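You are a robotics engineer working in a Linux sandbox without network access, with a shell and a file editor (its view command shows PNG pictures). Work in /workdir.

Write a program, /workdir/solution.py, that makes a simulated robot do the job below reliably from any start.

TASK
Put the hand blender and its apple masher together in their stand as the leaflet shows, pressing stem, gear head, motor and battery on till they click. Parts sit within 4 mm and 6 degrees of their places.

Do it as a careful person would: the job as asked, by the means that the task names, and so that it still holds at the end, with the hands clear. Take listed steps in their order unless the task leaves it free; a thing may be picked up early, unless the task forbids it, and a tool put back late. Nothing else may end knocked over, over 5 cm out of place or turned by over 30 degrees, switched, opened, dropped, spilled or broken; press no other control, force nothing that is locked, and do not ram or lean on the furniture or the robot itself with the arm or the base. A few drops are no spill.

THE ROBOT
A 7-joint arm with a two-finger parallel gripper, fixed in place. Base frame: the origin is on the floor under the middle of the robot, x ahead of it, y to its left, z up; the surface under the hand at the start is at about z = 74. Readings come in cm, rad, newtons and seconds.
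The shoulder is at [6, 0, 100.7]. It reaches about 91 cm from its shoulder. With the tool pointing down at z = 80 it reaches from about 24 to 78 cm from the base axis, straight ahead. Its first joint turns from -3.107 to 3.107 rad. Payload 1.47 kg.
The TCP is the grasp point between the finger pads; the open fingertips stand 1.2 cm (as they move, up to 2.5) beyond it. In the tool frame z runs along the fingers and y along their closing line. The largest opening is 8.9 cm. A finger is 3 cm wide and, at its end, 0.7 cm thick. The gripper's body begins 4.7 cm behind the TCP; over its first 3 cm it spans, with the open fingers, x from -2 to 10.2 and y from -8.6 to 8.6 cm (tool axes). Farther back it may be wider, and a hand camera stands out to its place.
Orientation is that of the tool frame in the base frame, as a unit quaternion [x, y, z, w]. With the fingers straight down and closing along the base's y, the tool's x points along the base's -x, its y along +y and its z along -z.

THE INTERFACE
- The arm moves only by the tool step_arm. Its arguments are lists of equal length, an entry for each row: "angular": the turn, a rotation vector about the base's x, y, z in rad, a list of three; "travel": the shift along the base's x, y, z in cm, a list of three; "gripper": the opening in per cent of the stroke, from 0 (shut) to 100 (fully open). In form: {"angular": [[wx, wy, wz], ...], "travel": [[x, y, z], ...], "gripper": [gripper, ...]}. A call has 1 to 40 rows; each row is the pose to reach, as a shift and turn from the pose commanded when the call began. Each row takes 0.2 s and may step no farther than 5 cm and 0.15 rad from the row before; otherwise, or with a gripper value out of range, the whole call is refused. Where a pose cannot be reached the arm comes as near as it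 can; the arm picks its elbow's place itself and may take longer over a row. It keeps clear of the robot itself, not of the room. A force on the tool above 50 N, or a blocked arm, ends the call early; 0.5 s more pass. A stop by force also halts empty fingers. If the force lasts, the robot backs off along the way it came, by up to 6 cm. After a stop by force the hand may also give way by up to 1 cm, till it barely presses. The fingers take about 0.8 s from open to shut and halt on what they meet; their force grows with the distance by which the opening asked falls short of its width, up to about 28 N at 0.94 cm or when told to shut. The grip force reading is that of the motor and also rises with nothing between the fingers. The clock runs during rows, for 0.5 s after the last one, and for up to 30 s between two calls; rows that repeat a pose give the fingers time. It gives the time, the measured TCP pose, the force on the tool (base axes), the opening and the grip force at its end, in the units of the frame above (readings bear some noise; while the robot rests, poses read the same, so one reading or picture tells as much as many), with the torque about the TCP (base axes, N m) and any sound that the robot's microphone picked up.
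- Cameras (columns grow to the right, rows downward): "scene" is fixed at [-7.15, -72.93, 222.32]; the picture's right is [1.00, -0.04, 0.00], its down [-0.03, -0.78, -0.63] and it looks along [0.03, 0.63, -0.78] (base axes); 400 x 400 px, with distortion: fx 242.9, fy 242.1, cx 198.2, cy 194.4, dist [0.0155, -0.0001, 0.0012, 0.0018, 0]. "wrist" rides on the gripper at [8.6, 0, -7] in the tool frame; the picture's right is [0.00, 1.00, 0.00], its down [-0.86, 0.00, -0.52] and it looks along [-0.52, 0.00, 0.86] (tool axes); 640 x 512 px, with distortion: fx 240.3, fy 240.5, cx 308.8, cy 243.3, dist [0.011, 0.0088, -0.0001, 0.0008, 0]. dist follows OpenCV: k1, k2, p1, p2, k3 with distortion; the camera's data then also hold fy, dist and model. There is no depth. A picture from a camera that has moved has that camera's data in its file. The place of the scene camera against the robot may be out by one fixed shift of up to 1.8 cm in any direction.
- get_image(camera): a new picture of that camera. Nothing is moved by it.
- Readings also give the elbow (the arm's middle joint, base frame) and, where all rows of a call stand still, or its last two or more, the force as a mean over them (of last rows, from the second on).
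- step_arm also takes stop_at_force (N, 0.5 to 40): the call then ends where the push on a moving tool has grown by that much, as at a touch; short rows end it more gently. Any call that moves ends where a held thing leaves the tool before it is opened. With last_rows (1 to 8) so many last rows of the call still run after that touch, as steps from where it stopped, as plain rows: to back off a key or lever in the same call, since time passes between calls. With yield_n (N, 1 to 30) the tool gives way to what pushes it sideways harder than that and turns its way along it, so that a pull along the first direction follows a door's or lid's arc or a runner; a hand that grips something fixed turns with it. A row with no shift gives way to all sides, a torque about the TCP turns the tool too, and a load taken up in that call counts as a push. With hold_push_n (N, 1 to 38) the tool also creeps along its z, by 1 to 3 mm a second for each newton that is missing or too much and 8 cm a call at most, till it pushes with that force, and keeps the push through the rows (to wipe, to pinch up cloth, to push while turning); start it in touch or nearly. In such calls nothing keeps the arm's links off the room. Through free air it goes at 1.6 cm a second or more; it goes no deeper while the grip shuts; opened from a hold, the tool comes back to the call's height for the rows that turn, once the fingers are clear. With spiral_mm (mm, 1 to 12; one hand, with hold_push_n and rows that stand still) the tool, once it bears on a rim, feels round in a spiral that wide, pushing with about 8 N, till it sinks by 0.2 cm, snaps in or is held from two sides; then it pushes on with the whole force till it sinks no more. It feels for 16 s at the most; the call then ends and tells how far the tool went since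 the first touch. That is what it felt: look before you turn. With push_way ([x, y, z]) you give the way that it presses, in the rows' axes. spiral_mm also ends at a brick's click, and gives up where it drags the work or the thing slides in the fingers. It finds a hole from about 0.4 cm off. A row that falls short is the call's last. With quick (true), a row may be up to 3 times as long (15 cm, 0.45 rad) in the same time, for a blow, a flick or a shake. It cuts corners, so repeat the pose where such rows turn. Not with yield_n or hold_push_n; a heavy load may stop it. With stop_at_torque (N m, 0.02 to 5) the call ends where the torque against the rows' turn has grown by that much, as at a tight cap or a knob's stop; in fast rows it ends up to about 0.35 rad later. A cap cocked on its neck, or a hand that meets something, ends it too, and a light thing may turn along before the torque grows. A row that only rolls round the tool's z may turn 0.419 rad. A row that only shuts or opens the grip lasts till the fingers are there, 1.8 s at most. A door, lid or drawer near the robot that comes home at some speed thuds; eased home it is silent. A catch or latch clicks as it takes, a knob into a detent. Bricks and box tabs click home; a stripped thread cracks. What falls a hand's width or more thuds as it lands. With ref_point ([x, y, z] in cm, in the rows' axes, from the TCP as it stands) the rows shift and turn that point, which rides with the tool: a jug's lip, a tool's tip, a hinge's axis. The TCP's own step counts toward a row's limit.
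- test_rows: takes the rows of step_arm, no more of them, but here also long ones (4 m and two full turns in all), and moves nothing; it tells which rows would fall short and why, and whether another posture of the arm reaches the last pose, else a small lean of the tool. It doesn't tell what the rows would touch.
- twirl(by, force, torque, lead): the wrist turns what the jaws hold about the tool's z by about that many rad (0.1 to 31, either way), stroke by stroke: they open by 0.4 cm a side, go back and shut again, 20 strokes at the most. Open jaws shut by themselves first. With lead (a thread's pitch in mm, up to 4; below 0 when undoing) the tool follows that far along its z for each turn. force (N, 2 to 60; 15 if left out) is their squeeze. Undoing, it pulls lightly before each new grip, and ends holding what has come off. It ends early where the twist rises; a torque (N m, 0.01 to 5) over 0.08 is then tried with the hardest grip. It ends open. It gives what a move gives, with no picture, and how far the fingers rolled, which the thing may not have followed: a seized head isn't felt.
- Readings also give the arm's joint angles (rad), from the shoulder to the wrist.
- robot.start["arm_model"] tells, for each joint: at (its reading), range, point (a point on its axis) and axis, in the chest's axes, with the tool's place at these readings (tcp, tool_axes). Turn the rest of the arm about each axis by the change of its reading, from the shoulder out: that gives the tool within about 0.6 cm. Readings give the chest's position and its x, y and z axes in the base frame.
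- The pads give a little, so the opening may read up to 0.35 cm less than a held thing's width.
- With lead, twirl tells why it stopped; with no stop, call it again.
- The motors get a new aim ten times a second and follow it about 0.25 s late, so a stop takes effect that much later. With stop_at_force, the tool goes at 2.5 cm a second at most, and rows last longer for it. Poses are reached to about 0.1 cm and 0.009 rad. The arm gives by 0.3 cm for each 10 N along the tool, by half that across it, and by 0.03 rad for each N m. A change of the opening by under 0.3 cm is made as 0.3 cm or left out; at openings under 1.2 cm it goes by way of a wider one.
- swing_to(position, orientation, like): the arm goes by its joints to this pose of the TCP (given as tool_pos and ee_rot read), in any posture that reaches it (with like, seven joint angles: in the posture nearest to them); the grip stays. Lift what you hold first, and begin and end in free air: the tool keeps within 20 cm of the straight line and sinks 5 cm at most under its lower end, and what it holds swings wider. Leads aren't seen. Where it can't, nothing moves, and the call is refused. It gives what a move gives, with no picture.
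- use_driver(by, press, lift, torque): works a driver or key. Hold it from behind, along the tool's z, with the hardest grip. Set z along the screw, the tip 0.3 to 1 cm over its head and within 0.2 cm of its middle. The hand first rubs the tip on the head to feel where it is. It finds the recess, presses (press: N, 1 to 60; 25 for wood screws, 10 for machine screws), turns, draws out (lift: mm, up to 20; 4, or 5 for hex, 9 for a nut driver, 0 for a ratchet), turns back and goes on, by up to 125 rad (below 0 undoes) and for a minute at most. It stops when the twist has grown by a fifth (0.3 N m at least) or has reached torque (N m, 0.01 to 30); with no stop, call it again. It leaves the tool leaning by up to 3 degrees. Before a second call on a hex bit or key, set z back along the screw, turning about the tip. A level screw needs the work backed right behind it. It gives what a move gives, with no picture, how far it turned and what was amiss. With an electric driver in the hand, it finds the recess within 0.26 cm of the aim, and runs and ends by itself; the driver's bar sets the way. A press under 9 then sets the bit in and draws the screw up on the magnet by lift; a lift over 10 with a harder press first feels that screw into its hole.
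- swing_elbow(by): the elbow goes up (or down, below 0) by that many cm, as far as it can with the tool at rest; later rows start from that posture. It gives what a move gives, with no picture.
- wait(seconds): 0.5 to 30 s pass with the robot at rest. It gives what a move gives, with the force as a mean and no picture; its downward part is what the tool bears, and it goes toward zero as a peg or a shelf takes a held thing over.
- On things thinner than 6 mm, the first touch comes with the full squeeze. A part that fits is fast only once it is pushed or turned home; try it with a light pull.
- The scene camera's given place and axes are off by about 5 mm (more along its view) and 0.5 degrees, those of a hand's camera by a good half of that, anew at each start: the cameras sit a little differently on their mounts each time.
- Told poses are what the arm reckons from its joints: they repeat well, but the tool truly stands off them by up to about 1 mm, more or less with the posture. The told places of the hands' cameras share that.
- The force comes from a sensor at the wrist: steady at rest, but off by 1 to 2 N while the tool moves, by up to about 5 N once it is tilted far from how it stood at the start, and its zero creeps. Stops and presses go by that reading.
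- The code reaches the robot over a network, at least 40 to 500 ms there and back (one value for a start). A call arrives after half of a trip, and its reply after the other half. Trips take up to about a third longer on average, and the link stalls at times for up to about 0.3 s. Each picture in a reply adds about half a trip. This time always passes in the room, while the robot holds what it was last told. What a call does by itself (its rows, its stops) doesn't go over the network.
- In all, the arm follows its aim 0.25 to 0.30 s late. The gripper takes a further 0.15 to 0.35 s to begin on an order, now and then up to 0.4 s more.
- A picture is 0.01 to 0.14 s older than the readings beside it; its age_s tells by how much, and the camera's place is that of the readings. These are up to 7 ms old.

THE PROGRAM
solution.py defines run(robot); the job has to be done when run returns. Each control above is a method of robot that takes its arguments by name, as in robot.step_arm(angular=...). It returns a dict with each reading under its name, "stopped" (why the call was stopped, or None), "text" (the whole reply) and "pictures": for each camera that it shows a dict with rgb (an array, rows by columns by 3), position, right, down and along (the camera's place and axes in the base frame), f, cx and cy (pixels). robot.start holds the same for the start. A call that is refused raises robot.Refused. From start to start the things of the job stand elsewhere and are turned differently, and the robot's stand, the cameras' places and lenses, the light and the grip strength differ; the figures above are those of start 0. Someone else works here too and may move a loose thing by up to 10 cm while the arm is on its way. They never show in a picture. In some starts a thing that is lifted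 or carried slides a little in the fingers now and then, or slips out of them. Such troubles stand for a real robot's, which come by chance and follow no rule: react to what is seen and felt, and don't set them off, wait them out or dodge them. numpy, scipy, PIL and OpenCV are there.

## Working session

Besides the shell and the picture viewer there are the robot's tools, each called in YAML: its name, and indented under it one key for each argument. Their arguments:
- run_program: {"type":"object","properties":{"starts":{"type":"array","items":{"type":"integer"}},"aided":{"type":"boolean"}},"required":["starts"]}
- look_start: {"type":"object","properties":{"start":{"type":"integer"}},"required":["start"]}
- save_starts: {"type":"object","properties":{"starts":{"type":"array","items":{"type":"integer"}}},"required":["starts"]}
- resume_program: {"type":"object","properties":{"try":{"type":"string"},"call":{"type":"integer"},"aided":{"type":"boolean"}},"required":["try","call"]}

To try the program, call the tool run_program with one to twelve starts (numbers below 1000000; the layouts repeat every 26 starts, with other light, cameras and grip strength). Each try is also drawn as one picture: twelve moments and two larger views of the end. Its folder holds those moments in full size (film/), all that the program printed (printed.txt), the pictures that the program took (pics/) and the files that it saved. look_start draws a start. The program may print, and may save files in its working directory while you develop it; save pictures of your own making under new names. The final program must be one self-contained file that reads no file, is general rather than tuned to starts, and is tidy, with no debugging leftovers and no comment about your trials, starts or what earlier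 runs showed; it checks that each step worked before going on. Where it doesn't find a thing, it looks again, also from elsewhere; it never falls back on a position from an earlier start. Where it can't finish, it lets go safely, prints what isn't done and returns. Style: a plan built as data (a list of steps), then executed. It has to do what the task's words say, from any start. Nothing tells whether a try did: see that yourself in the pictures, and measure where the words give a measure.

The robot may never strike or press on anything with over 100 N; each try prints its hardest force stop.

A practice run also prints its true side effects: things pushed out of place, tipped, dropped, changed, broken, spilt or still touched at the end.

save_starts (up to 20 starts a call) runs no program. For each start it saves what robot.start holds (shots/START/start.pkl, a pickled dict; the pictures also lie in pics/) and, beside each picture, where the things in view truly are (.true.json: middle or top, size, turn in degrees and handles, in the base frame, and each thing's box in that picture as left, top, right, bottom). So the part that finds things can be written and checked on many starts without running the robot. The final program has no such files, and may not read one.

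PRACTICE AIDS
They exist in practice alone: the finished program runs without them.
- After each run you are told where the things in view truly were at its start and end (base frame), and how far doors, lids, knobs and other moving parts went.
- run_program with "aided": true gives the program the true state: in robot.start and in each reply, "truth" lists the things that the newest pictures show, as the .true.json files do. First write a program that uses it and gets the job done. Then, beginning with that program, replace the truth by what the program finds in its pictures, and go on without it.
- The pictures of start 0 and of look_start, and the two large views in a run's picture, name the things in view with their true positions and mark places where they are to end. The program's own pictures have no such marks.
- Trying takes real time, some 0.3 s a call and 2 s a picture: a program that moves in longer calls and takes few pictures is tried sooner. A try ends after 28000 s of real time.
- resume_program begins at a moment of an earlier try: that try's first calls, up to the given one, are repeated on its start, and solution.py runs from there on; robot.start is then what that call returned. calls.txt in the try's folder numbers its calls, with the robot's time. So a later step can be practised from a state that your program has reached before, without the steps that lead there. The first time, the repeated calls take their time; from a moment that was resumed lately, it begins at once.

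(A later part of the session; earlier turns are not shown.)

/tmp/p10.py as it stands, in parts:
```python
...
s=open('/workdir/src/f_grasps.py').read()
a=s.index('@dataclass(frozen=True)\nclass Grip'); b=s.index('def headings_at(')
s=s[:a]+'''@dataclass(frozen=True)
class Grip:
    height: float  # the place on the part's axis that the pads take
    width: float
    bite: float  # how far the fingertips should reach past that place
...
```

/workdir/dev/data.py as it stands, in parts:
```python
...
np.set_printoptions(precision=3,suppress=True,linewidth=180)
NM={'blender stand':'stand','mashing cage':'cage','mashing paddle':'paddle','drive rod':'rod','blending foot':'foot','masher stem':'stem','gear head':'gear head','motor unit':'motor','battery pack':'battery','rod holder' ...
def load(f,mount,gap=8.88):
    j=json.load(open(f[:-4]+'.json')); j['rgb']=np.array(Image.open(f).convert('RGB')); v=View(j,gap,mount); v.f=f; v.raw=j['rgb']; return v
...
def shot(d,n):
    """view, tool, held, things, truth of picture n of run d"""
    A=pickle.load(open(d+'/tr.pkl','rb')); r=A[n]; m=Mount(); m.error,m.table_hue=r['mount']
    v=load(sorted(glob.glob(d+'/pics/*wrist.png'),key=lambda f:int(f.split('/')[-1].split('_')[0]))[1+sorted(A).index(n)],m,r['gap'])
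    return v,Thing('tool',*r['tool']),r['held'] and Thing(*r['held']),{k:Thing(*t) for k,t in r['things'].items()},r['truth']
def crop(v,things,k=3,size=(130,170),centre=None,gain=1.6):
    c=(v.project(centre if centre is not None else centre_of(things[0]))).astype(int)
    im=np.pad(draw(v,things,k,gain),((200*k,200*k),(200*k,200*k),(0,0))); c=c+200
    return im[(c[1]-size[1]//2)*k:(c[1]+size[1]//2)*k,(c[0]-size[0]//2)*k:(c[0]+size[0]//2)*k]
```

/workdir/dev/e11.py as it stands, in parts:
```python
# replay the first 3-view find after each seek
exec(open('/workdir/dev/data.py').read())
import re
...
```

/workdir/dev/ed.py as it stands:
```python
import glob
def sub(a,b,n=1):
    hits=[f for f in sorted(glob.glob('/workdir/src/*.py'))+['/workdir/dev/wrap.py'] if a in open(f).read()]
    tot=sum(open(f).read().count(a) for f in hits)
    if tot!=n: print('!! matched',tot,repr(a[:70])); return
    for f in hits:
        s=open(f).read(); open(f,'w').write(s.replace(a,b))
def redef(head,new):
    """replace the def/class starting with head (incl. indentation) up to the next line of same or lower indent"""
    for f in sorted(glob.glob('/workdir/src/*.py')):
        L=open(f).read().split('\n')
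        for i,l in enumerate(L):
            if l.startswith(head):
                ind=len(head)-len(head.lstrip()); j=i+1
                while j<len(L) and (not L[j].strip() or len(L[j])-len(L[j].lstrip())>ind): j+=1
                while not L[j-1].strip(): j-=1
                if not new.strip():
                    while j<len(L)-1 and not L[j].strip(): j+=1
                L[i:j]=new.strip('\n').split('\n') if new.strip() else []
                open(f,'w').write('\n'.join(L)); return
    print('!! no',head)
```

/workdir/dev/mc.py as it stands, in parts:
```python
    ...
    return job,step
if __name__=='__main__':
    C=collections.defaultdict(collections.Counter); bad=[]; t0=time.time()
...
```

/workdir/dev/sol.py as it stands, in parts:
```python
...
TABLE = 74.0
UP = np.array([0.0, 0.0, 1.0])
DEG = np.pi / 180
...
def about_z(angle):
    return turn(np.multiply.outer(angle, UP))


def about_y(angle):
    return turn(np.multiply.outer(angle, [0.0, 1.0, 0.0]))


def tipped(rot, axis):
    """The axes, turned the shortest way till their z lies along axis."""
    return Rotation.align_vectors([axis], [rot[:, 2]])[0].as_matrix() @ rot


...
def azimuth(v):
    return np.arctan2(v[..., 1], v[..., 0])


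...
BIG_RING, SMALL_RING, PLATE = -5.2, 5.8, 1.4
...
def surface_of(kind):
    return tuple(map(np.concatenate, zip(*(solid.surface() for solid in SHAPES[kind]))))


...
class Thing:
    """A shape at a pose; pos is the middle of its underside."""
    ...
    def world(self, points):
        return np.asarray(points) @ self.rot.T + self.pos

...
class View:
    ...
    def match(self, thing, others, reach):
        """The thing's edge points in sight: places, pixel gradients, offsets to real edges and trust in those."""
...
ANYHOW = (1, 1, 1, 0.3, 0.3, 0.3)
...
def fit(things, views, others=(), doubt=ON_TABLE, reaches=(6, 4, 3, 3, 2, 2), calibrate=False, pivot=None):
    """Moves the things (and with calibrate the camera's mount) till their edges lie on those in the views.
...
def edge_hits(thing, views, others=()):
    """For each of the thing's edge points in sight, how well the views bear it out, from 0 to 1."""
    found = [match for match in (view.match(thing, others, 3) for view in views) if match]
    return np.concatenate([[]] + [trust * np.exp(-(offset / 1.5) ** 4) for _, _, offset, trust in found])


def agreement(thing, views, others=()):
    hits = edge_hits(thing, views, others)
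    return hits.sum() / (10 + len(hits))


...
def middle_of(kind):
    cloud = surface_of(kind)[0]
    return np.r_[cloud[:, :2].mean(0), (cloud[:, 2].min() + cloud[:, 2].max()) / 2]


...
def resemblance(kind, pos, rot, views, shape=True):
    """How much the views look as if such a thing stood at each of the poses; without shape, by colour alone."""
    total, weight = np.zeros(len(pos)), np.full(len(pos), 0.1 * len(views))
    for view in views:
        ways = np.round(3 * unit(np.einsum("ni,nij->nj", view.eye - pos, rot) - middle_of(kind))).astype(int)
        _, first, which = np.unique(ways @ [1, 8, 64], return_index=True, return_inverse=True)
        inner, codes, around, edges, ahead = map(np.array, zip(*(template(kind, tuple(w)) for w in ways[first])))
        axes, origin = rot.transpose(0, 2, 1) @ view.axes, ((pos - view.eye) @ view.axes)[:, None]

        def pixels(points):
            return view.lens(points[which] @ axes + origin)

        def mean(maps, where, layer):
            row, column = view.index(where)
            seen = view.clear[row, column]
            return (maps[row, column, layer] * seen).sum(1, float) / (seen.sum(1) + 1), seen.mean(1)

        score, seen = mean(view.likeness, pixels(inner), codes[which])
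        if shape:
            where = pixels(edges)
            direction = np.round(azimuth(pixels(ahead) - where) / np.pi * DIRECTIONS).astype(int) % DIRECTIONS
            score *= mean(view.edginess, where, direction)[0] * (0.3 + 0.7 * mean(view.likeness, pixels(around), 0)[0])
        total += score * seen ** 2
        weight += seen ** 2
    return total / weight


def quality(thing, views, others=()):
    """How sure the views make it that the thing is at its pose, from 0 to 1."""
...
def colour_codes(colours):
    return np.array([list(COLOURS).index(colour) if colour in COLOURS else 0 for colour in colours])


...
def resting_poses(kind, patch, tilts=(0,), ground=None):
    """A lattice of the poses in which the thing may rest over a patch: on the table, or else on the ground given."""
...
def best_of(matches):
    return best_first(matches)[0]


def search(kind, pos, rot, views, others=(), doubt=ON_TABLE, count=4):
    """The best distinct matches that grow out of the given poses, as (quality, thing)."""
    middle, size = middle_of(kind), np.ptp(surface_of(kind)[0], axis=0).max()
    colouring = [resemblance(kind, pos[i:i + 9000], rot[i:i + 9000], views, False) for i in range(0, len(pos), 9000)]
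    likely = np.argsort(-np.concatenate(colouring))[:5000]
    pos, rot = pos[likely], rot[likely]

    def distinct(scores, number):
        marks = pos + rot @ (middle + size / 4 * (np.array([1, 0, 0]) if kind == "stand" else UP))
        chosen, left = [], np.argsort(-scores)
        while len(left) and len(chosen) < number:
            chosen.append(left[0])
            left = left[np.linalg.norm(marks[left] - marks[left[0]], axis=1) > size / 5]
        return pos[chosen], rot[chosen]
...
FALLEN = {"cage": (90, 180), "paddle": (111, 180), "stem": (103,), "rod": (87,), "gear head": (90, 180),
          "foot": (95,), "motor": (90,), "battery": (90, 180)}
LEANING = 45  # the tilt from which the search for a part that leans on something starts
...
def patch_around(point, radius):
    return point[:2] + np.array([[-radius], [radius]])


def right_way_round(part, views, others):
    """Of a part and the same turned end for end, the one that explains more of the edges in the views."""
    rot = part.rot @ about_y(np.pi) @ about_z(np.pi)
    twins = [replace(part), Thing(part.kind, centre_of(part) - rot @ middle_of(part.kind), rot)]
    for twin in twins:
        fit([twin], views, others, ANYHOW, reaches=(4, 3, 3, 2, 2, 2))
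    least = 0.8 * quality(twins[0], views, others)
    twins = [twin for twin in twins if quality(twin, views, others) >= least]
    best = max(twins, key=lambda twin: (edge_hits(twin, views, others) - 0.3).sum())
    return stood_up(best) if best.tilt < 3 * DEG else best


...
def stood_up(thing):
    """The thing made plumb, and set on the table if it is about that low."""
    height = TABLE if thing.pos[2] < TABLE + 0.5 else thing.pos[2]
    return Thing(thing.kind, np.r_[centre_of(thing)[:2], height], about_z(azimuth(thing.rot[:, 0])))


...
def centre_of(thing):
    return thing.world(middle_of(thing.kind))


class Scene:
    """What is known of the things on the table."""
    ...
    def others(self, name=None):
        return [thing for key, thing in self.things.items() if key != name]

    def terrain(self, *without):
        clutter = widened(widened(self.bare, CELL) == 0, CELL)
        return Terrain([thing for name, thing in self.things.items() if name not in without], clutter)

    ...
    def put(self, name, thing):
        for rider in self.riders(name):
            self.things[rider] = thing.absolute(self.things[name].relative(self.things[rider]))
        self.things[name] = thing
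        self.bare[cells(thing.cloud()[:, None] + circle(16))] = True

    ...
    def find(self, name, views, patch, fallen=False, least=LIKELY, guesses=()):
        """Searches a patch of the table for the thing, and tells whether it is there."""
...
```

View /tmp/a.png

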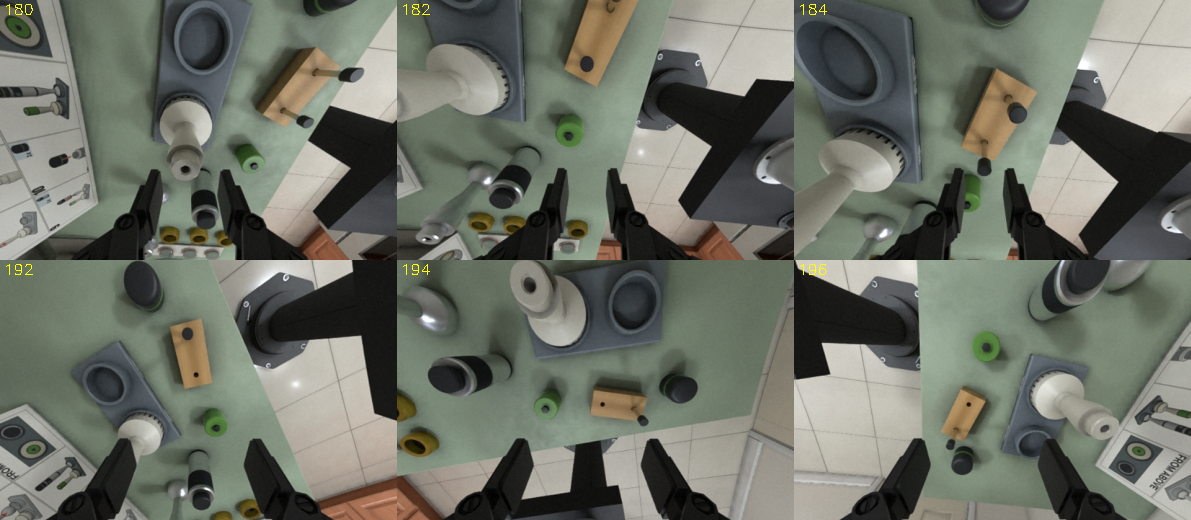

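```bash
cd /workdir && cat > /tmp/t.py <<'E'
exec(open('/workdir/dev/data.py').read())
ims=[]
for run,ns,c in [(119,(79,81,83,111),(56,-.5,76)),(120,(217,219,221,229),(54.9,5.8,76)),(123,(138,140,142,146),(49,6,76)),(125,(79,81,83,99),(53,-11,76)),(126,(171,173,175,191),(37,-5,74.5))]:
  for n in ns:
    v,tool,held,th,tr=shot(f'runs/029_start{run}',n)
    im=crop(v,[],2,(100,140),np.array(c,float),1.5).copy(); cv2.putText(im,f'{run} {n}',(3,14),0,.5,(255,255,0)); ims.append(im)
Image.fromarray(np.vstack([np.hstack(ims[i:i+4]) for i in range(0,len(ims),4)])).save('/tmp/a.png')
E
python3 /tmp/t.py
```

```text
(no output)
```

View /tmp/a.png

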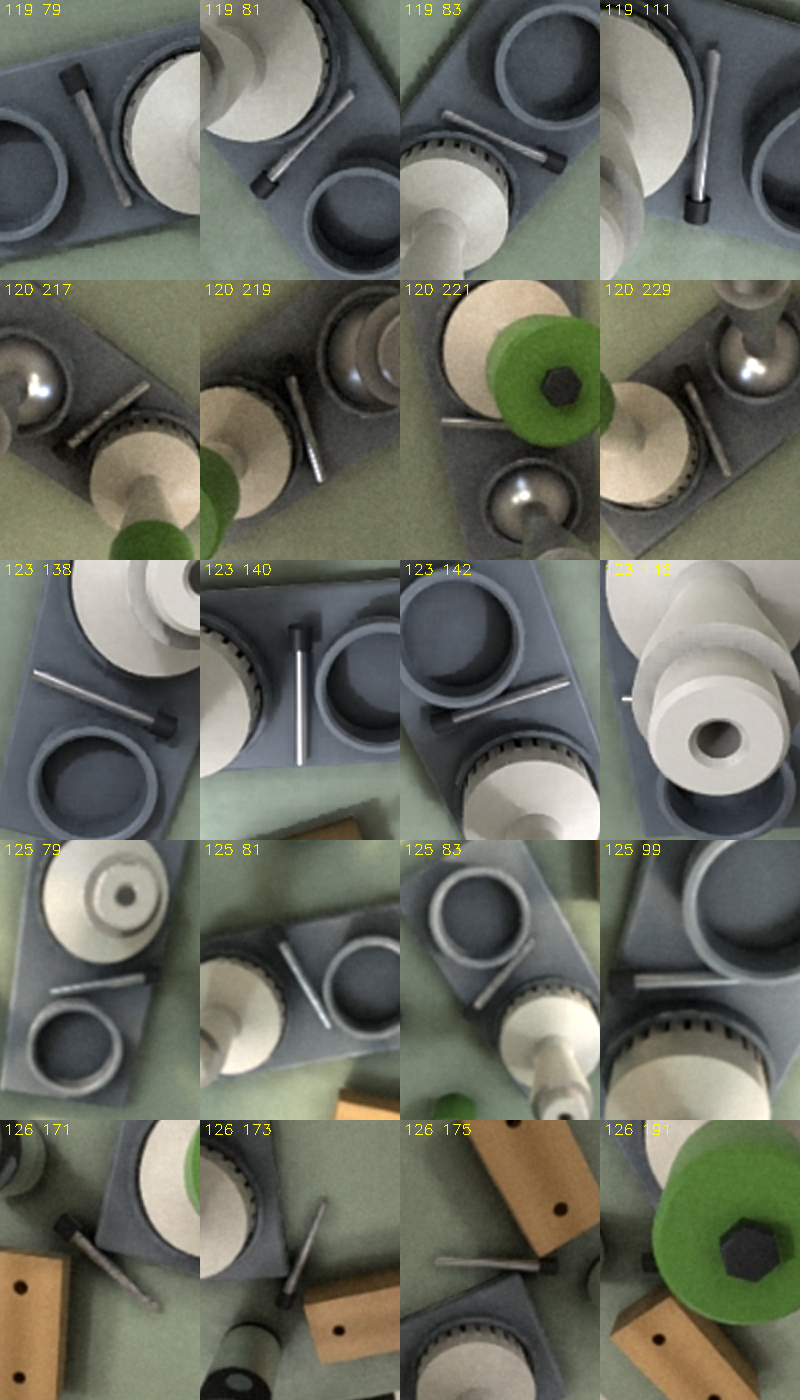

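```bash
cd /workdir && cat dev/e11.py; sed -n 78,213p src/b_vision.py
```

```text
# replay the first 3-view find after each seek
exec(open('/workdir/dev/data.py').read())
import re
from multiprocessing import Pool
cases=[]
for f in sorted(sum((glob.glob(f'/workdir/runs/{p}*/log.txt') for p in sys.argv[1:]),[])):
    L=open(f).read().split('\n')
    for i,l in enumerate(L):
        m=re.match(r' *(\d+) +[\d.]+ seek (.*)',l)
        if m and any('slipped' in x for x in L[i-2:i]): cases.append((f[:-8],int(m.group(1)),m.group(2).strip()))
def one(c):
    d,n,name=c; A=pickle.load(open(d+'/tr.pkl','rb')); K=[k for k in sorted(A) if k>n][:3]
    S=[shot(d,k) for k in K]; V=[s[0] for s in S]; sc=Scene(); sc.things=S[-1][3]; sc.things.pop(name,None)
    tr=[t for s in S for t in s[4] if NM.get(t['name'])==kind_of(name)]
    t0=time.process_time(); ok=sc.find(name,V,patch_around(S[-1][1].pos,20),True,.45); dt=time.process_time()-t0
    if not ok: return f"{d[-11:]} {name} NOT FOUND true {tr[-1]['centre'] if tr else None} tilt {tr[-1]['tilt'] if tr else None} hand {S[-1][1].pos[:2].round()}",dt
    t=sc.things[name]; x=min(tr,key=lambda x:np.linalg.norm(x['centre']-centre_of(t))) if tr else dict(centre=np.zeros(3),tilt=0)
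    e=np.linalg.norm(x['centre']-centre_of(t)); bad=e>(1.2 if name=='paddle' else .5) or abs(t.tilt/DEG-x['tilt'])>8
    return (f"{d[-11:]} {name} q {quality(t,V,sc.others(name)):.2f} err {e:.1f} tilt {t.tilt/DEG:.0f}/{x['tilt']}" if bad else ''),dt
with Pool(2) as p: R=p.map(one,cases,1)
print('\n'.join(r for r,_ in R if r)); print(len(R),'cases, mean',np.mean([t for _,t in R]))
    def sees(self, points, things):
        """Which of the points are in the picture and hidden by none of the things."""
        seen, eye = self.clear[self.index(self.project(points))], self.eye
        for thing in things:
            if seen.any():
                seen[seen] = ~thing.hides(points[seen], eye)
        return seen

    def past_hand(self, gap):
        """A mask of the pixels that the robot's own hand leaves free."""
        mask = np.zeros(self.rgb.shape[:2], np.uint8)
        mask[1:int(0.81 * len(mask)), 1:-1] = 1
        axes = CAMERA_AXES @ turn(self.mount.error[3:])
        eye = CAMERA + CAMERA_AXES @ self.mount.error[:3]
        for box in finger_boxes(gap):
            outline = self.lens((np.vstack(box.lines) - eye) @ axes)
            cv2.fillConvexPoly(mask, cv2.convexHull(outline.astype(np.int32)), 0)
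        return cv2.erode(mask, np.ones((9, 9), np.uint8)) > 0

    def index(self, pixels):
        """Rows and columns of pixels; those outside the picture land on its masked border."""
        ij = np.clip(pixels + 0.5, 0, np.array(self.clear.shape[::-1]) - 1).astype(int)
        return ij[..., 1], ij[..., 0]

    @cached_property
    def tones(self):
        r, g, b = np.log(cv2.GaussianBlur(self.rgb, (0, 0), 0.8) + 8).transpose(2, 0, 1)
        return np.dstack([(r + g + b) / 3, g - (r + b) / 2, r - b])

    @cached_property
    def likeness(self):
        """For each pixel and each of COLOURS, how well they agree, from 0 to 1."""
        tones = self.tones - np.float32([0, *self.mount.table_hue])
        table = self.clear & (np.abs(tones[..., 1:]) < 0.03).all(2)
        tones[..., 0] -= np.median(tones[table if table.sum() > 2000 else self.clear, 0])
        maps = []
        for ranges in COLOURS.values():
            low, high = np.float32(ranges).T
            maps.append(np.exp(-(((tones - np.clip(tones, low, high)) / np.float32(COLOUR_BLUR)) ** 2).sum(2)))
        return np.dstack(maps).astype(np.float16)

    @cached_property
    def edginess(self):
        """For each pixel and each direction, whether an edge runs that way nearby, from 0 to 1."""
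        gx, gy = (cv2.Sobel(self.rgb, -1, *order) / (4 * self.exposure) for order in ((1, 0), (0, 1)))
        tensor = ((gx + 1j * gy) ** 2).sum(2)
        strength, angle = np.clip((np.sqrt(np.abs(tensor)) - 4) / 10, 0, 1), np.angle(-tensor)
        maps = [strength * np.maximum(np.cos(angle - 2 * np.pi * k / DIRECTIONS), 0) ** 2 for k in range(DIRECTIONS)]
        maps = [cv2.GaussianBlur(cv2.dilate(np.float32(m), np.ones((3, 3))), (0, 0), 1.5) for m in maps]
        return np.dstack(maps).astype(np.float16)

    def sample(self, pixels):
        return cv2.remap(self.rgb, pixels.astype(np.float32), None, cv2.INTER_CUBIC, borderMode=cv2.BORDER_REPLICATE)

    def nearest_edges(self, pixels, normals, reach):
        """Offset and strength of the likeliest edge within reach along each normal."""
        steps = np.arange(-reach - 1, reach + 1.01, 0.5)
        line = pixels[:, None] + steps[:, None] * normals[:, None]
        along = normals[:, None, ::-1] * [1, -1]
        profile = np.mean([self.sample(line + k * along) for k in (-1.5, 0, 1.5)], 0)
        slope = np.linalg.norm(profile[:, 2:] - profile[:, :-2], axis=2) / self.exposure
        before, here, after, steps = slope[:, :-2], slope[:, 1:-1], slope[:, 2:], steps[2:-2]
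        merit = (here > before) * (here >= after) * here * np.exp(-(steps / reach) ** 2)
        best = np.arange(len(pixels)), merit.argmax(1)
        bend = np.minimum((before - 2 * here + after)[best], -1e-6)
        offset = steps[best[1]] + np.clip((before - after)[best] / bend, -1, 1) / 4
        return offset, np.where(merit[best] > 0, here[best], 0)

    def match(self, thing, others, reach):
        """The thing's edge points in sight: places, pixel gradients, offsets to real edges and trust in those."""
        points, tangents = thing.edges(self.eye)
        seen = self.sees(points, [other for other in others if other is not thing])
        points, tangents = points[seen], tangents[seen]
        if len(points) < 8:
            return None
        pixels = self.project(points)
        jacobian = (self.project(points[:, None] + 0.01 * np.eye(3)) - pixels[:, None]) / 0.01
        normals = unit(np.einsum("nk,nkj->nj", tangents, jacobian)[:, ::-1] * [1, -1])
        offset, strength = self.nearest_edges(pixels, normals, reach)
        return points, np.einsum("nkj,nj->nk", jacobian, normals), offset, np.clip((strength - 3) / 8, 0, 1)


CAMERA = np.array([8.6, 0.0, -7.0])
CAMERA_AXES = np.array([[0, 1, 0], [-0.856, 0, -0.517], [-0.517, 0, 0.856]]).T

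ON_TABLE = (1, 1, 0.01, 1e-4, 1e-4, 0.2)
ANYHOW = (1, 1, 1, 0.3, 0.3, 0.3)
MOUNT_DOUBT = (0.3, 0.3, 0.3, 0.006, 0.006, 0.006)
ARM_DOUBT = (0.02, 0.02, 0.02, 4e-4, 4e-4, 4e-4)


def fit(things, views, others=(), doubt=ON_TABLE, reaches=(6, 4, 3, 3, 2, 2), calibrate=False, pivot=None):
    """Moves the things (and with calibrate the camera's mount) till their edges lie on those in the views.

    doubt is how far each may shift along and turn about the base's axes; it turns about pivot, or else its origin.
    """
    mount = views[0].mount
    prior = 1 / np.r_[np.tile(doubt, len(things)), np.tile(ARM_DOUBT, len(views)),
                      MOUNT_DOUBT if calibrate else np.full(6, 1e-7)] ** 2
    blocks = np.arange(len(prior)).reshape(-1, 6)
    moved = np.zeros(len(prior))
    for reach in reaches:
        terms = []
        for (i, thing), (j, view) in product(enumerate(things), enumerate(views, len(things))):
            found = view.match(thing, [*things, *others], reach)
            if found:
                points, gradient, offset, trust = found
                camera = -np.c_[gradient @ view.axes, np.cross(points - view.eye, gradient) @ view.axes]
                lever = points - (thing.pos if pivot is None else pivot)
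                rows = np.c_[gradient, np.cross(lever, gradient), camera, camera]
                terms.append((blocks[[i, j, -1]].ravel(), rows, offset - camera @ moved[blocks[j]], trust))
        step = np.zeros(len(prior))
        for scale in (reach, reach / 1.5, reach / 2, reach / 2):
            normal, pull = np.diag(prior), -prior * moved
            for index, rows, offset, trust in terms:
                weight = 0.4 * trust / (1 + ((offset - rows @ step[index]) / scale) ** 2) ** 2
                normal[np.ix_(index, index)] += rows.T * weight @ rows
                pull[index] += rows.T * weight @ offset
            step = np.linalg.solve(normal, pull)
        moved += step
        mount.error = mount.error + step[-6:]
        for thing, change in zip(things, step[blocks]):
            if pivot is not None:
                thing.pos = pivot + turn(change[3:]) @ (thing.pos - pivot)
            thing.pos, thing.rot = thing.pos + change[:3], turn(change[3:]) @ thing.rot


def edge_hits(thing, views, others=()):
    """For each of the thing's edge points in sight, how well the views bear it out, from 0 to 1."""
    found = [match for match in (view.match(thing, others, 3) for view in views) if match]
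    return np.concatenate([[]] + [trust * np.exp(-(offset / 1.5) ** 4) for _, _, offset, trust in found])


def agreement(thing, views, others=()):
    hits = edge_hits(thing, views, others)
    return hits.sum() / (10 + len(hits))
```

```bash
cd /workdir && cat > dev/e12.py <<'E'
# rod seeks: stage-wise diagnosis
exec(open('/workdir/dev/data.py').read())
import re,os
from multiprocessing import Pool
def gather():
    cases=[]
    for f in sorted(glob.glob('/workdir/runs/0[12]*/log.txt')):
        if not os.path.exists(f[:-7]+'tr.pkl'): continue
        L=open(f).read().split('\n'); seen=[]
        ns=[(int(m.group(1)),m.group(2).strip()) for l in L if (m:=re.match(r' *(\d+) +[\d.]+ seek (.* rod)',l))]
        if not ns: continue
        A=pickle.load(open(f[:-7]+'tr.pkl','rb'))
        for n,name in ns:
            K=[k for k in sorted(A) if k>n][:3]
            tr=[t for k in K for t in A[k]['truth'] if t['name']=='drive rod' and t['tilt']>20]
            if len(K)<3 or not tr or sum(np.linalg.norm(np.subtract(tr[-1]['centre'],c))<.3 for c in seen)>0 or len(seen)>3: continue
            seen.append(tr[-1]['centre']); cases.append((f[:-8],K,name,tr[-1]))
    return cases
def setup(c):
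    d,K,name,tr=c; S=[shot(d,k) for k in K]; V=[s[0] for s in S]; sc=Scene(); sc.things=S[-1][3]; sc.things.pop(name,None)
    return V,sc,patch_around(S[-1][1].pos,20)
def one(c):
    d,K,name,tr=c; V,sc,patch=setup(c)
    t0=time.process_time(); ok=sc.find(name,V,patch,True,.45); dt=time.process_time()-t0
    out=f"{d[-11:]} {K[0]} z {tr['centre'][2]:.1f} t {tr['tilt']} {dt:.0f}s "
    if ok:
        t=sc.things.pop(name); e=centre_of(t)-tr['centre']
        out+=f"q {quality(t,V,sc.others(name)):.2f} err {e.round(2)} tilt {t.tilt/DEG:.0f}"
        if np.linalg.norm(e)<.4: return out,True
    else: out+='NOT FOUND'
    M=[]
    for yaw in range(0,360,5):
        rot=about_z(yaw*DEG)@about_y(tr['tilt']*DEG); t=Thing('rod',tr['centre']-rot@middle_of('rod'),rot); M.append((quality(t,V,sc.others()),t))
    t=best_of(M)[1]; fit([t],V,sc.others(),ANYHOW,(3,2,2)); q=quality(t,V,sc.others())
    pos,rot=resting_poses('rod',patch,(0,LEANING,87),sc.terrain().height)
    i=np.argsort(np.linalg.norm(pos-t.pos,axis=1)+np.linalg.norm(pos+8.5*rot[:,:,2]-t.world(8.5*UP),axis=1))[:4]
    j=np.random.default_rng(0).choice(len(pos),9000)
    a,b=(resemblance('rod',pos[k],rot[k],V,False) for k in (i,j)); a2,b2=(resemblance('rod',pos[k],rot[k],V) for k in (i,j))
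    return out+f" | true q {q:.2f} ag {agreement(t,V,sc.others()):.2f} col {a.max():.2f} top {100*(b>=a.max()).mean():.1f}% shape {a2.max():.2f} top {100*(b2>=a2.max()).mean():.2f}% exact {resemblance('rod',t.pos[None],t.rot[None],V)[0]:.2f} max {b2.max():.2f}",False
if __name__=='__main__':
    with Pool(2) as p: R=p.map(one,gather(),1)
    print('\n'.join(r for r,ok in R if not ok or len(sys.argv)>1)); print(sum(ok for _,ok in R),'of',len(R))
E
python3 dev/e12.py all
```

```text
017_start20 169 z 74.6 t 87 5s q 0.76 err [0.1  0.   0.15] tilt 89
017_start20 347 z 74.6 t 87 5s q 0.78 err [ 0.14 -0.01  0.13] tilt 88
017_start21 154 z 74.6 t 87 4s q 0.78 err [0.14 0.1  0.1 ] tilt 89
017_start23 188 z 75.3 t 77 4s q 0.72 err [-0.07  0.02 -0.02] tilt 77
017_start23 213 z 74.6 t 87 5s q 0.75 err [0.02 0.07 0.04] tilt 88
017_start23 238 z 74.5 t 87 5s q 0.74 err [-0.02  0.06  0.17] tilt 89
020_start16 300 z 75.7 t 90 5s q 0.77 err [-0.08  0.03 -0.08] tilt 89
020_start17 275 z 74.6 t 87 4s q 0.53 err [-0.28  0.39  1.93] tilt 119 | true q 0.71 ag 0.77 col 0.52 top 5.2% shape 0.18 top 0.00% exact 0.26 max 0.18
020_start20 99 z 74.6 t 87 4s NOT FOUND | true q 0.75 ag 0.87 col 0.26 top 9.0% shape 0.07 top 3.56% exact 0.46 max 0.28
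020_start22 142 z 75.4 t 76 4s q 0.74 err [ 0.17 -0.01 -0.17] tilt 76
020_start23 164 z 74.6 t 87 5s q 0.77 err [ 0.05  0.   -0.14] tilt 84
021_start16 79 z 74.6 t 87 5s NOT FOUND | true q 0.59 ag 0.68 col 0.74 top 3.8% shape 0.29 top 0.00% exact 0.35 max 0.19
021_start16 104 z 74.6 t 87 5s q 0.65 err [ 0.33 -0.31 -0.05] tilt 87 | true q 0.63 ag 0.70 col 0.74 top 2.0% shape 0.45 top 0.00% exact 0.46 max 0.17
021_start20 79 z 74.6 t 87 4s q 0.73 err [ 0.07  0.04 -0.05] tilt 86
021_start20 96 z 74.5 t 87 5s q 0.70 err [ 0.03 -0.17 -0.09] tilt 85
021_start20 122 z 74.5 t 87 5s q 0.80 err [ 0.13 -0.01  0.21] tilt 88
021_start21 77 z 75.7 t 90 4s q 0.69 err [ 1.14  0.31 -0.92] tilt 85 | true q 0.81 ag 0.81 col 0.76 top 1.1% shape 0.25 top 0.03% exact 0.31 max 0.32
021_start21 135 z 75.7 t 90 5s q 0.58 err [ 1.23  0.07 -0.95] tilt 82 | true q 0.74 ag 0.75 col 0.84 top 0.5% shape 0.27 top 0.02% exact 0.30 max 0.28
021_start21 207 z 75.7 t 90 4s q 0.56 err [ 1.32  0.26 -1.07] tilt 84 | true q 0.73 ag 0.73 col 0.85 top 0.4% shape 0.28 top 0.00% exact 0.31 max 0.24
021_start21 224 z 74.6 t 87 5s q 0.77 err [ 0.06  0.14 -0.1 ] tilt 88
021_start22 79 z 74.6 t 87 4s NOT FOUND | true q 0.77 ag 0.81 col 0.80 top 2.5% shape 0.49 top 0.00% exact 0.49 max 0.21
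021_start23 79 z 74.6 t 87 4s q 0.77 err [-0.08  0.06  0.13] tilt 90
021_start23 120 z 74.5 t 87 5s q 0.78 err [-0.02  0.04  0.12] tilt 89
29_start119 79 z 75.9 t 87 5s q 0.56 err [ 0.46  4.94 -0.  ] tilt 85 | true q 0.80 ag 0.80 col 0.87 top 0.0% shape 0.17 top 0.03% exact 0.23 max 0.21
29_start119 123 z 75.9 t 87 5s q 0.71 err [ 0.   -0.03  0.12] tilt 87
29_start119 141 z 75.9 t 87 5s q 0.76 err [ 0.   -0.08 -0.01] tilt 88
29_start119 158 z 75.9 t 87 4s q 0.79 err [ 0.08 -0.14  0.06] tilt 88
29_start120 217 z 76.0 t 87 4s NOT FOUND | true q 0.75 ag 0.75 col 0.58 top 2.1% shape 0.14 top 0.34% exact 0.14 max 0.17
29_start121 77 z 74.6 t 87 4s q 0.79 err [-0.05  0.06 -0.17] tilt 87
29_start121 143 z 74.6 t 87 4s q 0.74 err [-0.09  0.03 -0.1 ] tilt 86
29_start121 170 z 74.5 t 87 4s q 0.75 err [0.02 0.01 0.1 ] tilt 89
29_start123 138 z 76.0 t 87 4s NOT FOUND | true q 0.65 ag 0.66 col 0.87 top 0.1% shape 0.21 top 0.00% exact 0.20 max 0.20
29_start123 155 z 75.9 t 86 4s q 0.64 err [-0.04 -0.1   0.11] tilt 87
29_start123 189 z 75.9 t 87 4s q 0.67 err [-0.08 -0.05  0.12] tilt 88
29_start123 225 z 75.9 t 87 4s q 0.65 err [ 0.11 -0.21 -0.05] tilt 87
29_start125 79 z 76.0 t 87 4s NOT FOUND | true q 0.65 ag 0.65 col 0.87 top 0.2% shape 0.20 top 0.01% exact 0.22 max 0.21
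29_start125 110 z 75.9 t 87 4s q 0.61 err [-0.06 -0.09  0.15] tilt 89
29_start125 189 z 75.9 t 87 4s NOT FOUND | true q 0.61 ag 0.61 col 0.87 top 0.2% shape 0.22 top 0.00% exact 0.22 max 0.21
29_start125 220 z 75.9 t 87 4s q 0.58 err [-0.1  -0.09  0.19] tilt 88
29_start126 171 z 74.6 t 87 4s NOT FOUND | true q 0.64 ag 0.69 col 0.77 top 2.8% shape 0.34 top 0.00% exact 0.42 max 0.30
29_start126 224 z 74.5 t 87 4s NOT FOUND | true q 0.56 ag 0.58 col 0.81 top 2.3% shape 0.36 top 0.00% exact 0.39 max 0.22
29_start127 245 z 75.4 t 76 4s q 0.81 err [-0.23  0.01 -0.17] tilt 75
29_start127 262 z 75.3 t 76 4s q 0.73 err [-0.21  0.02  0.16] tilt 76
29_start127 302 z 75.3 t 76 4s q 0.71 err [-0.15 -0.02  0.14] tilt 76
29_start127 329 z 74.6 t 87 5s NOT FOUND | true q 0.76 ag 0.80 col 0.76 top 2.4% shape 0.44 top 0.00% exact 0.54 max 0.23
29_start128 77 z 74.6 t 87 4s q 0.54 err [ 3.13 -4.26 -0.06] tilt 91 | true q 0.72 ag 0.74 col 0.86 top 0.1% shape 0.42 top 0.00% exact 0.36 max 0.40
29_start128 94 z 74.6 t 87 4s q 0.75 err [ 0.02 -0.06  0.06] tilt 88
29_start128 291 z 75.5 t 80 4s q 0.73 err [-0.01 -0.09 -0.03] tilt 80
29_start128 310 z 75.4 t 76 4s q 0.63 err [0.06 0.2  0.1 ] tilt 76
32 of 49
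```

```bash
cd /workdir && python3 - <<'E'
exec(open('/workdir/dev/ed.py').read())
sub("np.argsort(-np.concatenate(colouring))[:5000]","np.argsort(-np.concatenate(colouring))[:max(5000, len(pos) // 8)]")
E
python3 dev/e12.py | cut -c1-150
```

```text
020_start17 275 z 74.6 t 87 5s q 0.53 err [-0.28  0.39  1.93] tilt 119 | true q 0.71 ag 0.77 col 0.52 top 5.2% shape 0.18 top 0.00% exact 0.26 max 0.1
020_start20 99 z 74.6 t 87 5s NOT FOUND | true q 0.75 ag 0.87 col 0.26 top 9.0% shape 0.07 top 3.56% exact 0.46 max 0.28
021_start16 104 z 74.6 t 87 5s q 0.65 err [ 0.33 -0.31 -0.05] tilt 87 | true q 0.63 ag 0.70 col 0.74 top 2.0% shape 0.45 top 0.00% exact 0.46 max 0.17
021_start21 77 z 75.7 t 90 5s q 0.69 err [ 1.14  0.31 -0.92] tilt 85 | true q 0.81 ag 0.81 col 0.76 top 1.1% shape 0.25 top 0.03% exact 0.31 max 0.32
021_start21 135 z 75.7 t 90 5s q 0.57 err [ 1.24  0.06 -0.98] tilt 83 | true q 0.74 ag 0.75 col 0.84 top 0.5% shape 0.27 top 0.02% exact 0.30 max 0.28
021_start21 207 z 75.7 t 90 5s q 0.56 err [ 1.32  0.26 -1.07] tilt 84 | true q 0.73 ag 0.73 col 0.85 top 0.4% shape 0.28 top 0.00% exact 0.31 max 0.24
29_start119 79 z 75.9 t 87 4s NOT FOUND | true q 0.80 ag 0.80 col 0.87 top 0.0% shape 0.17 top 0.03% exact 0.23 max 0.21
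29_start119 158 z 75.9 t 87 5s NOT FOUND | true q 0.80 ag 0.80 col 0.86 top 0.1% shape 0.19 top 0.00% exact 0.26 max 0.18
29_start120 217 z 76.0 t 87 5s NOT FOUND | true q 0.75 ag 0.75 col 0.58 top 2.1% shape 0.14 top 0.34% exact 0.14 max 0.17
29_start123 138 z 76.0 t 87 5s NOT FOUND | true q 0.65 ag 0.66 col 0.87 top 0.1% shape 0.21 top 0.00% exact 0.20 max 0.20
29_start125 79 z 76.0 t 87 5s NOT FOUND | true q 0.65 ag 0.65 col 0.87 top 0.2% shape 0.20 top 0.01% exact 0.22 max 0.21
29_start125 110 z 75.9 t 87 5s NOT FOUND | true q 0.61 ag 0.61 col 0.85 top 0.5% shape 0.19 top 0.02% exact 0.22 max 0.24
29_start125 189 z 75.9 t 87 5s NOT FOUND | true q 0.61 ag 0.61 col 0.87 top 0.2% shape 0.22 top 0.00% exact 0.22 max 0.21
29_start128 77 z 74.6 t 87 5s q 0.54 err [ 3.13 -4.26 -0.06] tilt 91 | true q 0.72 ag 0.74 col 0.86 top 0.1% shape 0.42 top 0.00% exact 0.36 max 0.40
35 of 49
```

```bash
cd /workdir && python3 - <<'E'
exec(open('/workdir/dev/ed.py').read())
sub("""            score *= mean(view.edginess, where, direction)[0] * (0.3 + 0.7 * mean(view.likeness, pixels(around), 0)[0])
""","""            ground = sum(mean(view.likeness, pixels(around), code)[0] for code in grounds)
            score *= mean(view.edginess, where, direction)[0] * (0.3 + 0.7 * ground.clip(0, 1))
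""")
sub("""    for view in views:
        ways = np.round(""","""    grounds = colour_codes(["table", "slate"] if kind == "rod" else ["table"])  # a rod has room to lie on the stand
    for view in views:
        ways = np.round(""")
E
python3 dev/e12.py | cut -c1-160
```

```text
020_start20 99 z 74.6 t 87 5s q 0.52 err [ 8.06 11.25  2.22] tilt 52 | true q 0.75 ag 0.87 col 0.26 top 9.0% shape 0.09 top 5.68% exact 0.46 max 0.32
29_start120 217 z 76.0 t 87 5s q 0.55 err [ 0.08 -0.43 -0.03] tilt 87 | true q 0.75 ag 0.75 col 0.58 top 2.1% shape 0.30 top 0.01% exact 0.31 max 0.30
29_start128 77 z 74.6 t 87 5s q 0.71 err [ 2.46 -4.1  -0.2 ] tilt 90 | true q 0.72 ag 0.74 col 0.86 top 0.1% shape 0.54 top 0.00% exact 0.53 max 0.42
46 of 49
```

```bash
cd /workdir && python3 - <<'E'
exec(open('/workdir/dev/ed.py').read())
sub("""    return stood_up(best) if best.tilt < 3 * DEG else best
""","""    return best


def come_to_rest(part, views, others):
    \"\"\"The part standing plumb, or lying flat on the table or the stand, unless the views show that it leans.\"\"\"
    if part.tilt < 3 * DEG:
        return stood_up(part)
    rot = tipped(part.rot, about_z(azimuth(part.rot[:, 2])) @ about_y(FALLEN[part.kind][0] * DEG) @ UP)
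    x, y, _ = centre_of(part) - rot @ middle_of(part.kind)
    matches = [(0.92 * quality(part, views, others), part)]
    for ground in (TABLE, TABLE + PLATE) if part.lies else ():
        flat = Thing(part.kind, np.array([x, y, ground - (surface_of(part.kind)[0] @ rot[2]).min()]), rot)
        fit([flat], views, others, reaches=(4, 3, 3, 2, 2, 2))
        matches.append((quality(flat, views, others), flat))
    return best_of(matches)[1]
""")
sub("""    best = max(twins, key=lambda twin: (edge_hits(twin, views, others) - 0.3).sum())
    return best
""","""    return max(twins, key=lambda twin: (edge_hits(twin, views, others) - 0.3).sum())
""")
sub("""        if found:
            self.put(name, right_way_round(found[0], views, others) if fallen and kind in FALLEN else found[0])
""","""        if found and fallen and kind in FALLEN:
            self.put(name, come_to_rest(right_way_round(found[0], views, others), views, others))
        elif found:
            self.put(name, found[0])
""")
E
python3 dev/e12.py all | cut -c1-82 | paste - - 
```

```text
017_start20 169 z 74.6 t 87 6s q 0.76 err [ 0.09 -0.02 -0.09] tilt 87	017_start20 347 z 74.6 t 87 5s q 0.79 err [ 0.11 -0.05 -0.07] tilt 87
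017_start21 154 z 74.6 t 87 5s q 0.77 err [ 0.2   0.1  -0.07] tilt 87	017_start23 188 z 75.3 t 77 5s q 0.71 err [-0.06  0.01  0.01] tilt 78
017_start23 213 z 74.6 t 87 5s q 0.73 err [ 0.02  0.07 -0.09] tilt 87	017_start23 238 z 74.5 t 87 5s q 0.73 err [-0.04  0.05  0.03] tilt 87
020_start16 300 z 75.7 t 90 5s q 0.78 err [-0.08  0.03 -0.08] tilt 89	020_start17 275 z 74.6 t 87 5s q 0.70 err [ 0.03 -0.02 -0.07] tilt 87
020_start20 99 z 74.6 t 87 5s q 0.52 err [ 8.06 11.25  2.22] tilt 52 | true q 0.75	020_start22 142 z 75.4 t 76 5s q 0.74 err [ 0.17 -0.01 -0.17] tilt 76
020_start23 164 z 74.6 t 87 5s q 0.73 err [-0.05  0.09 -0.07] tilt 87	021_start16 79 z 74.6 t 87 5s q 0.57 err [ 0.13 -0.18 -0.09] tilt 87
021_start16 104 z 74.6 t 87 5s q 0.64 err [-0.01  0.05 -0.09] tilt 87	021_start20 79 z 74.6 t 87 5s q 0.72 err [ 0.06  0.04 -0.07] tilt 87
021_start20 96 z 74.5 t 87 6s q 0.76 err [ 0.04 -0.28  0.02] tilt 87	021_start20 122 z 74.5 t 87 5s q 0.79 err [ 0.12 -0.03  0.  ] tilt 87
021_start21 77 z 75.7 t 90 5s q 0.79 err [0.09 0.1  0.23] tilt 87	021_start21 135 z 75.7 t 90 5s q 0.70 err [0.04 0.02 0.21] tilt 87
021_start21 207 z 75.7 t 90 5s q 0.71 err [0.03 0.04 0.21] tilt 87	021_start21 224 z 74.6 t 87 5s q 0.76 err [ 0.06  0.13 -0.07] tilt 87
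021_start22 79 z 74.6 t 87 5s q 0.78 err [ 0.1  -0.02 -0.09] tilt 87	021_start23 79 z 74.6 t 87 5s q 0.76 err [-0.08  0.09 -0.07] tilt 87
021_start23 120 z 74.5 t 87 5s q 0.78 err [-0.02  0.02  0.01] tilt 87	29_start119 79 z 75.9 t 87 5s q 0.82 err [ 0.09 -0.07  0.02] tilt 87
29_start119 123 z 75.9 t 87 5s q 0.71 err [ 0.   -0.04  0.01] tilt 87	29_start119 141 z 75.9 t 87 5s q 0.76 err [ 0.   -0.08  0.02] tilt 87
29_start119 158 z 75.9 t 87 5s q 0.80 err [ 0.08 -0.15  0.02] tilt 87	29_start120 217 z 76.0 t 87 5s q 0.56 err [ 0.08 -0.43 -0.09] tilt 87 | true q 0.7
29_start121 77 z 74.6 t 87 5s q 0.78 err [-0.03  0.06 -0.08] tilt 87	29_start121 143 z 74.6 t 87 5s q 0.74 err [-0.08  0.02 -0.07] tilt 87
29_start121 170 z 74.5 t 87 5s q 0.74 err [0.02 0.02 0.03] tilt 87	29_start123 138 z 76.0 t 87 5s q 0.66 err [-0.08  0.01 -0.08] tilt 87
29_start123 155 z 75.9 t 86 5s q 0.64 err [-0.05 -0.11  0.03] tilt 87	29_start123 189 z 75.9 t 87 5s q 0.66 err [-0.08 -0.04  0.01] tilt 87
29_start123 225 z 75.9 t 87 5s q 0.65 err [ 0.1  -0.2   0.01] tilt 87	29_start125 79 z 76.0 t 87 5s q 0.64 err [-0.03 -0.03 -0.07] tilt 87
29_start125 110 z 75.9 t 87 6s q 0.62 err [-0.06 -0.07  0.01] tilt 87	29_start125 189 z 75.9 t 87 5s q 0.63 err [-0.05 -0.06  0.01] tilt 87
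29_start125 220 z 75.9 t 87 6s q 0.60 err [-0.1  -0.08  0.03] tilt 87	29_start126 171 z 74.6 t 87 5s q 0.65 err [-0.04 -0.03 -0.07] tilt 87
29_start126 224 z 74.5 t 87 6s q 0.55 err [-0.06 -0.07  0.03] tilt 87	29_start127 245 z 75.4 t 76 5s q 0.81 err [-0.23  0.01 -0.17] tilt 75
29_start127 262 z 75.3 t 76 5s q 0.73 err [-0.21  0.02  0.17] tilt 76	29_start127 302 z 75.3 t 76 5s q 0.72 err [-0.15 -0.02  0.15] tilt 76
29_start127 329 z 74.6 t 87 5s q 0.77 err [-0.05 -0.13 -0.08] tilt 87	29_start128 77 z 74.6 t 87 5s q 0.70 err [ 2.44 -4.08 -0.1 ] tilt 87 | true q 0.72
29_start128 94 z 74.6 t 87 5s q 0.71 err [ 0.03 -0.05 -0.07] tilt 87	29_start128 291 z 75.5 t 80 5s q 0.69 err [-0.07  0.03  0.42] tilt 87 | true q 0.7
29_start128 310 z 75.4 t 76 5s q 0.63 err [0.06 0.2  0.1 ] tilt 76	45 of 49
```

```bash
cd /workdir && python3 - <<'E'
exec(open('/workdir/dev/ed.py').read())
redef("def come_to_rest(", '''
def come_to_rest(part, views, others):
    """The part standing plumb or lying flat on the table, unless the views show otherwise."""
    if not part.lies:
        return stood_up(part) if part.tilt < 3 * DEG else part
    rot = tipped(part.rot, about_z(azimuth(part.rot[:, 2])) @ about_y(FALLEN[part.kind][0] * DEG) @ UP)
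    x, y, _ = centre_of(part) - rot @ middle_of(part.kind)
    flat = Thing(part.kind, np.array([x, y, TABLE - (surface_of(part.kind)[0] @ rot[2]).min()]), rot)
    fit([flat], views, others, reaches=(4, 3, 3, 2, 2, 2))
    return flat if quality(flat, views, others) > 0.92 * quality(part, views, others) else part
''')
E
cat > dev/e13.py <<'E'
# store found rod scenes
__name__='x'; exec(open('/workdir/dev/e12.py').read())
def two(c):
    V,sc,patch=setup(c); ok=sc.find(c[2],V,patch,True,.45)
    if ok and np.linalg.norm(centre_of(sc.things[c[2]])-c[3]['centre'])<.6:
        return (c[0].split('/')[-1],c[1][0],c[2],{k:(t.kind,t.pos,t.rot) for k,t in sc.things.items()})
import __main__; two.__module__='__main__'
with Pool(2) as p: R=[r for r in p.map(two,gather(),1) if r]
pickle.dump(R,open('dev/rodcases.pkl','wb')); print(len(R))
E
python3 dev/e13.py; python3 dev/e11.py 024 019 022 028 | tail -20
```

```text
47
022_start60 motor NOT FOUND true [43.3, 37.7, 76.4] tilt 90 hand [45.  5.]
024_start64 gear head q 0.82 err 0.7 tilt 90/90
024_start67 foot q 0.52 err 36.5 tilt 107/95
024_start69 foot NOT FOUND true [27.6, -24.5, 2.5] tilt 95 hand [ 41. -10.]
024_start75 motor NOT FOUND true [54.8, 28.6, 76.4] tilt 90 hand [57. -4.]
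28_start117 gear head q 0.73 err 0.8 tilt 86/90
53 cases, mean 4.26274376664151
```

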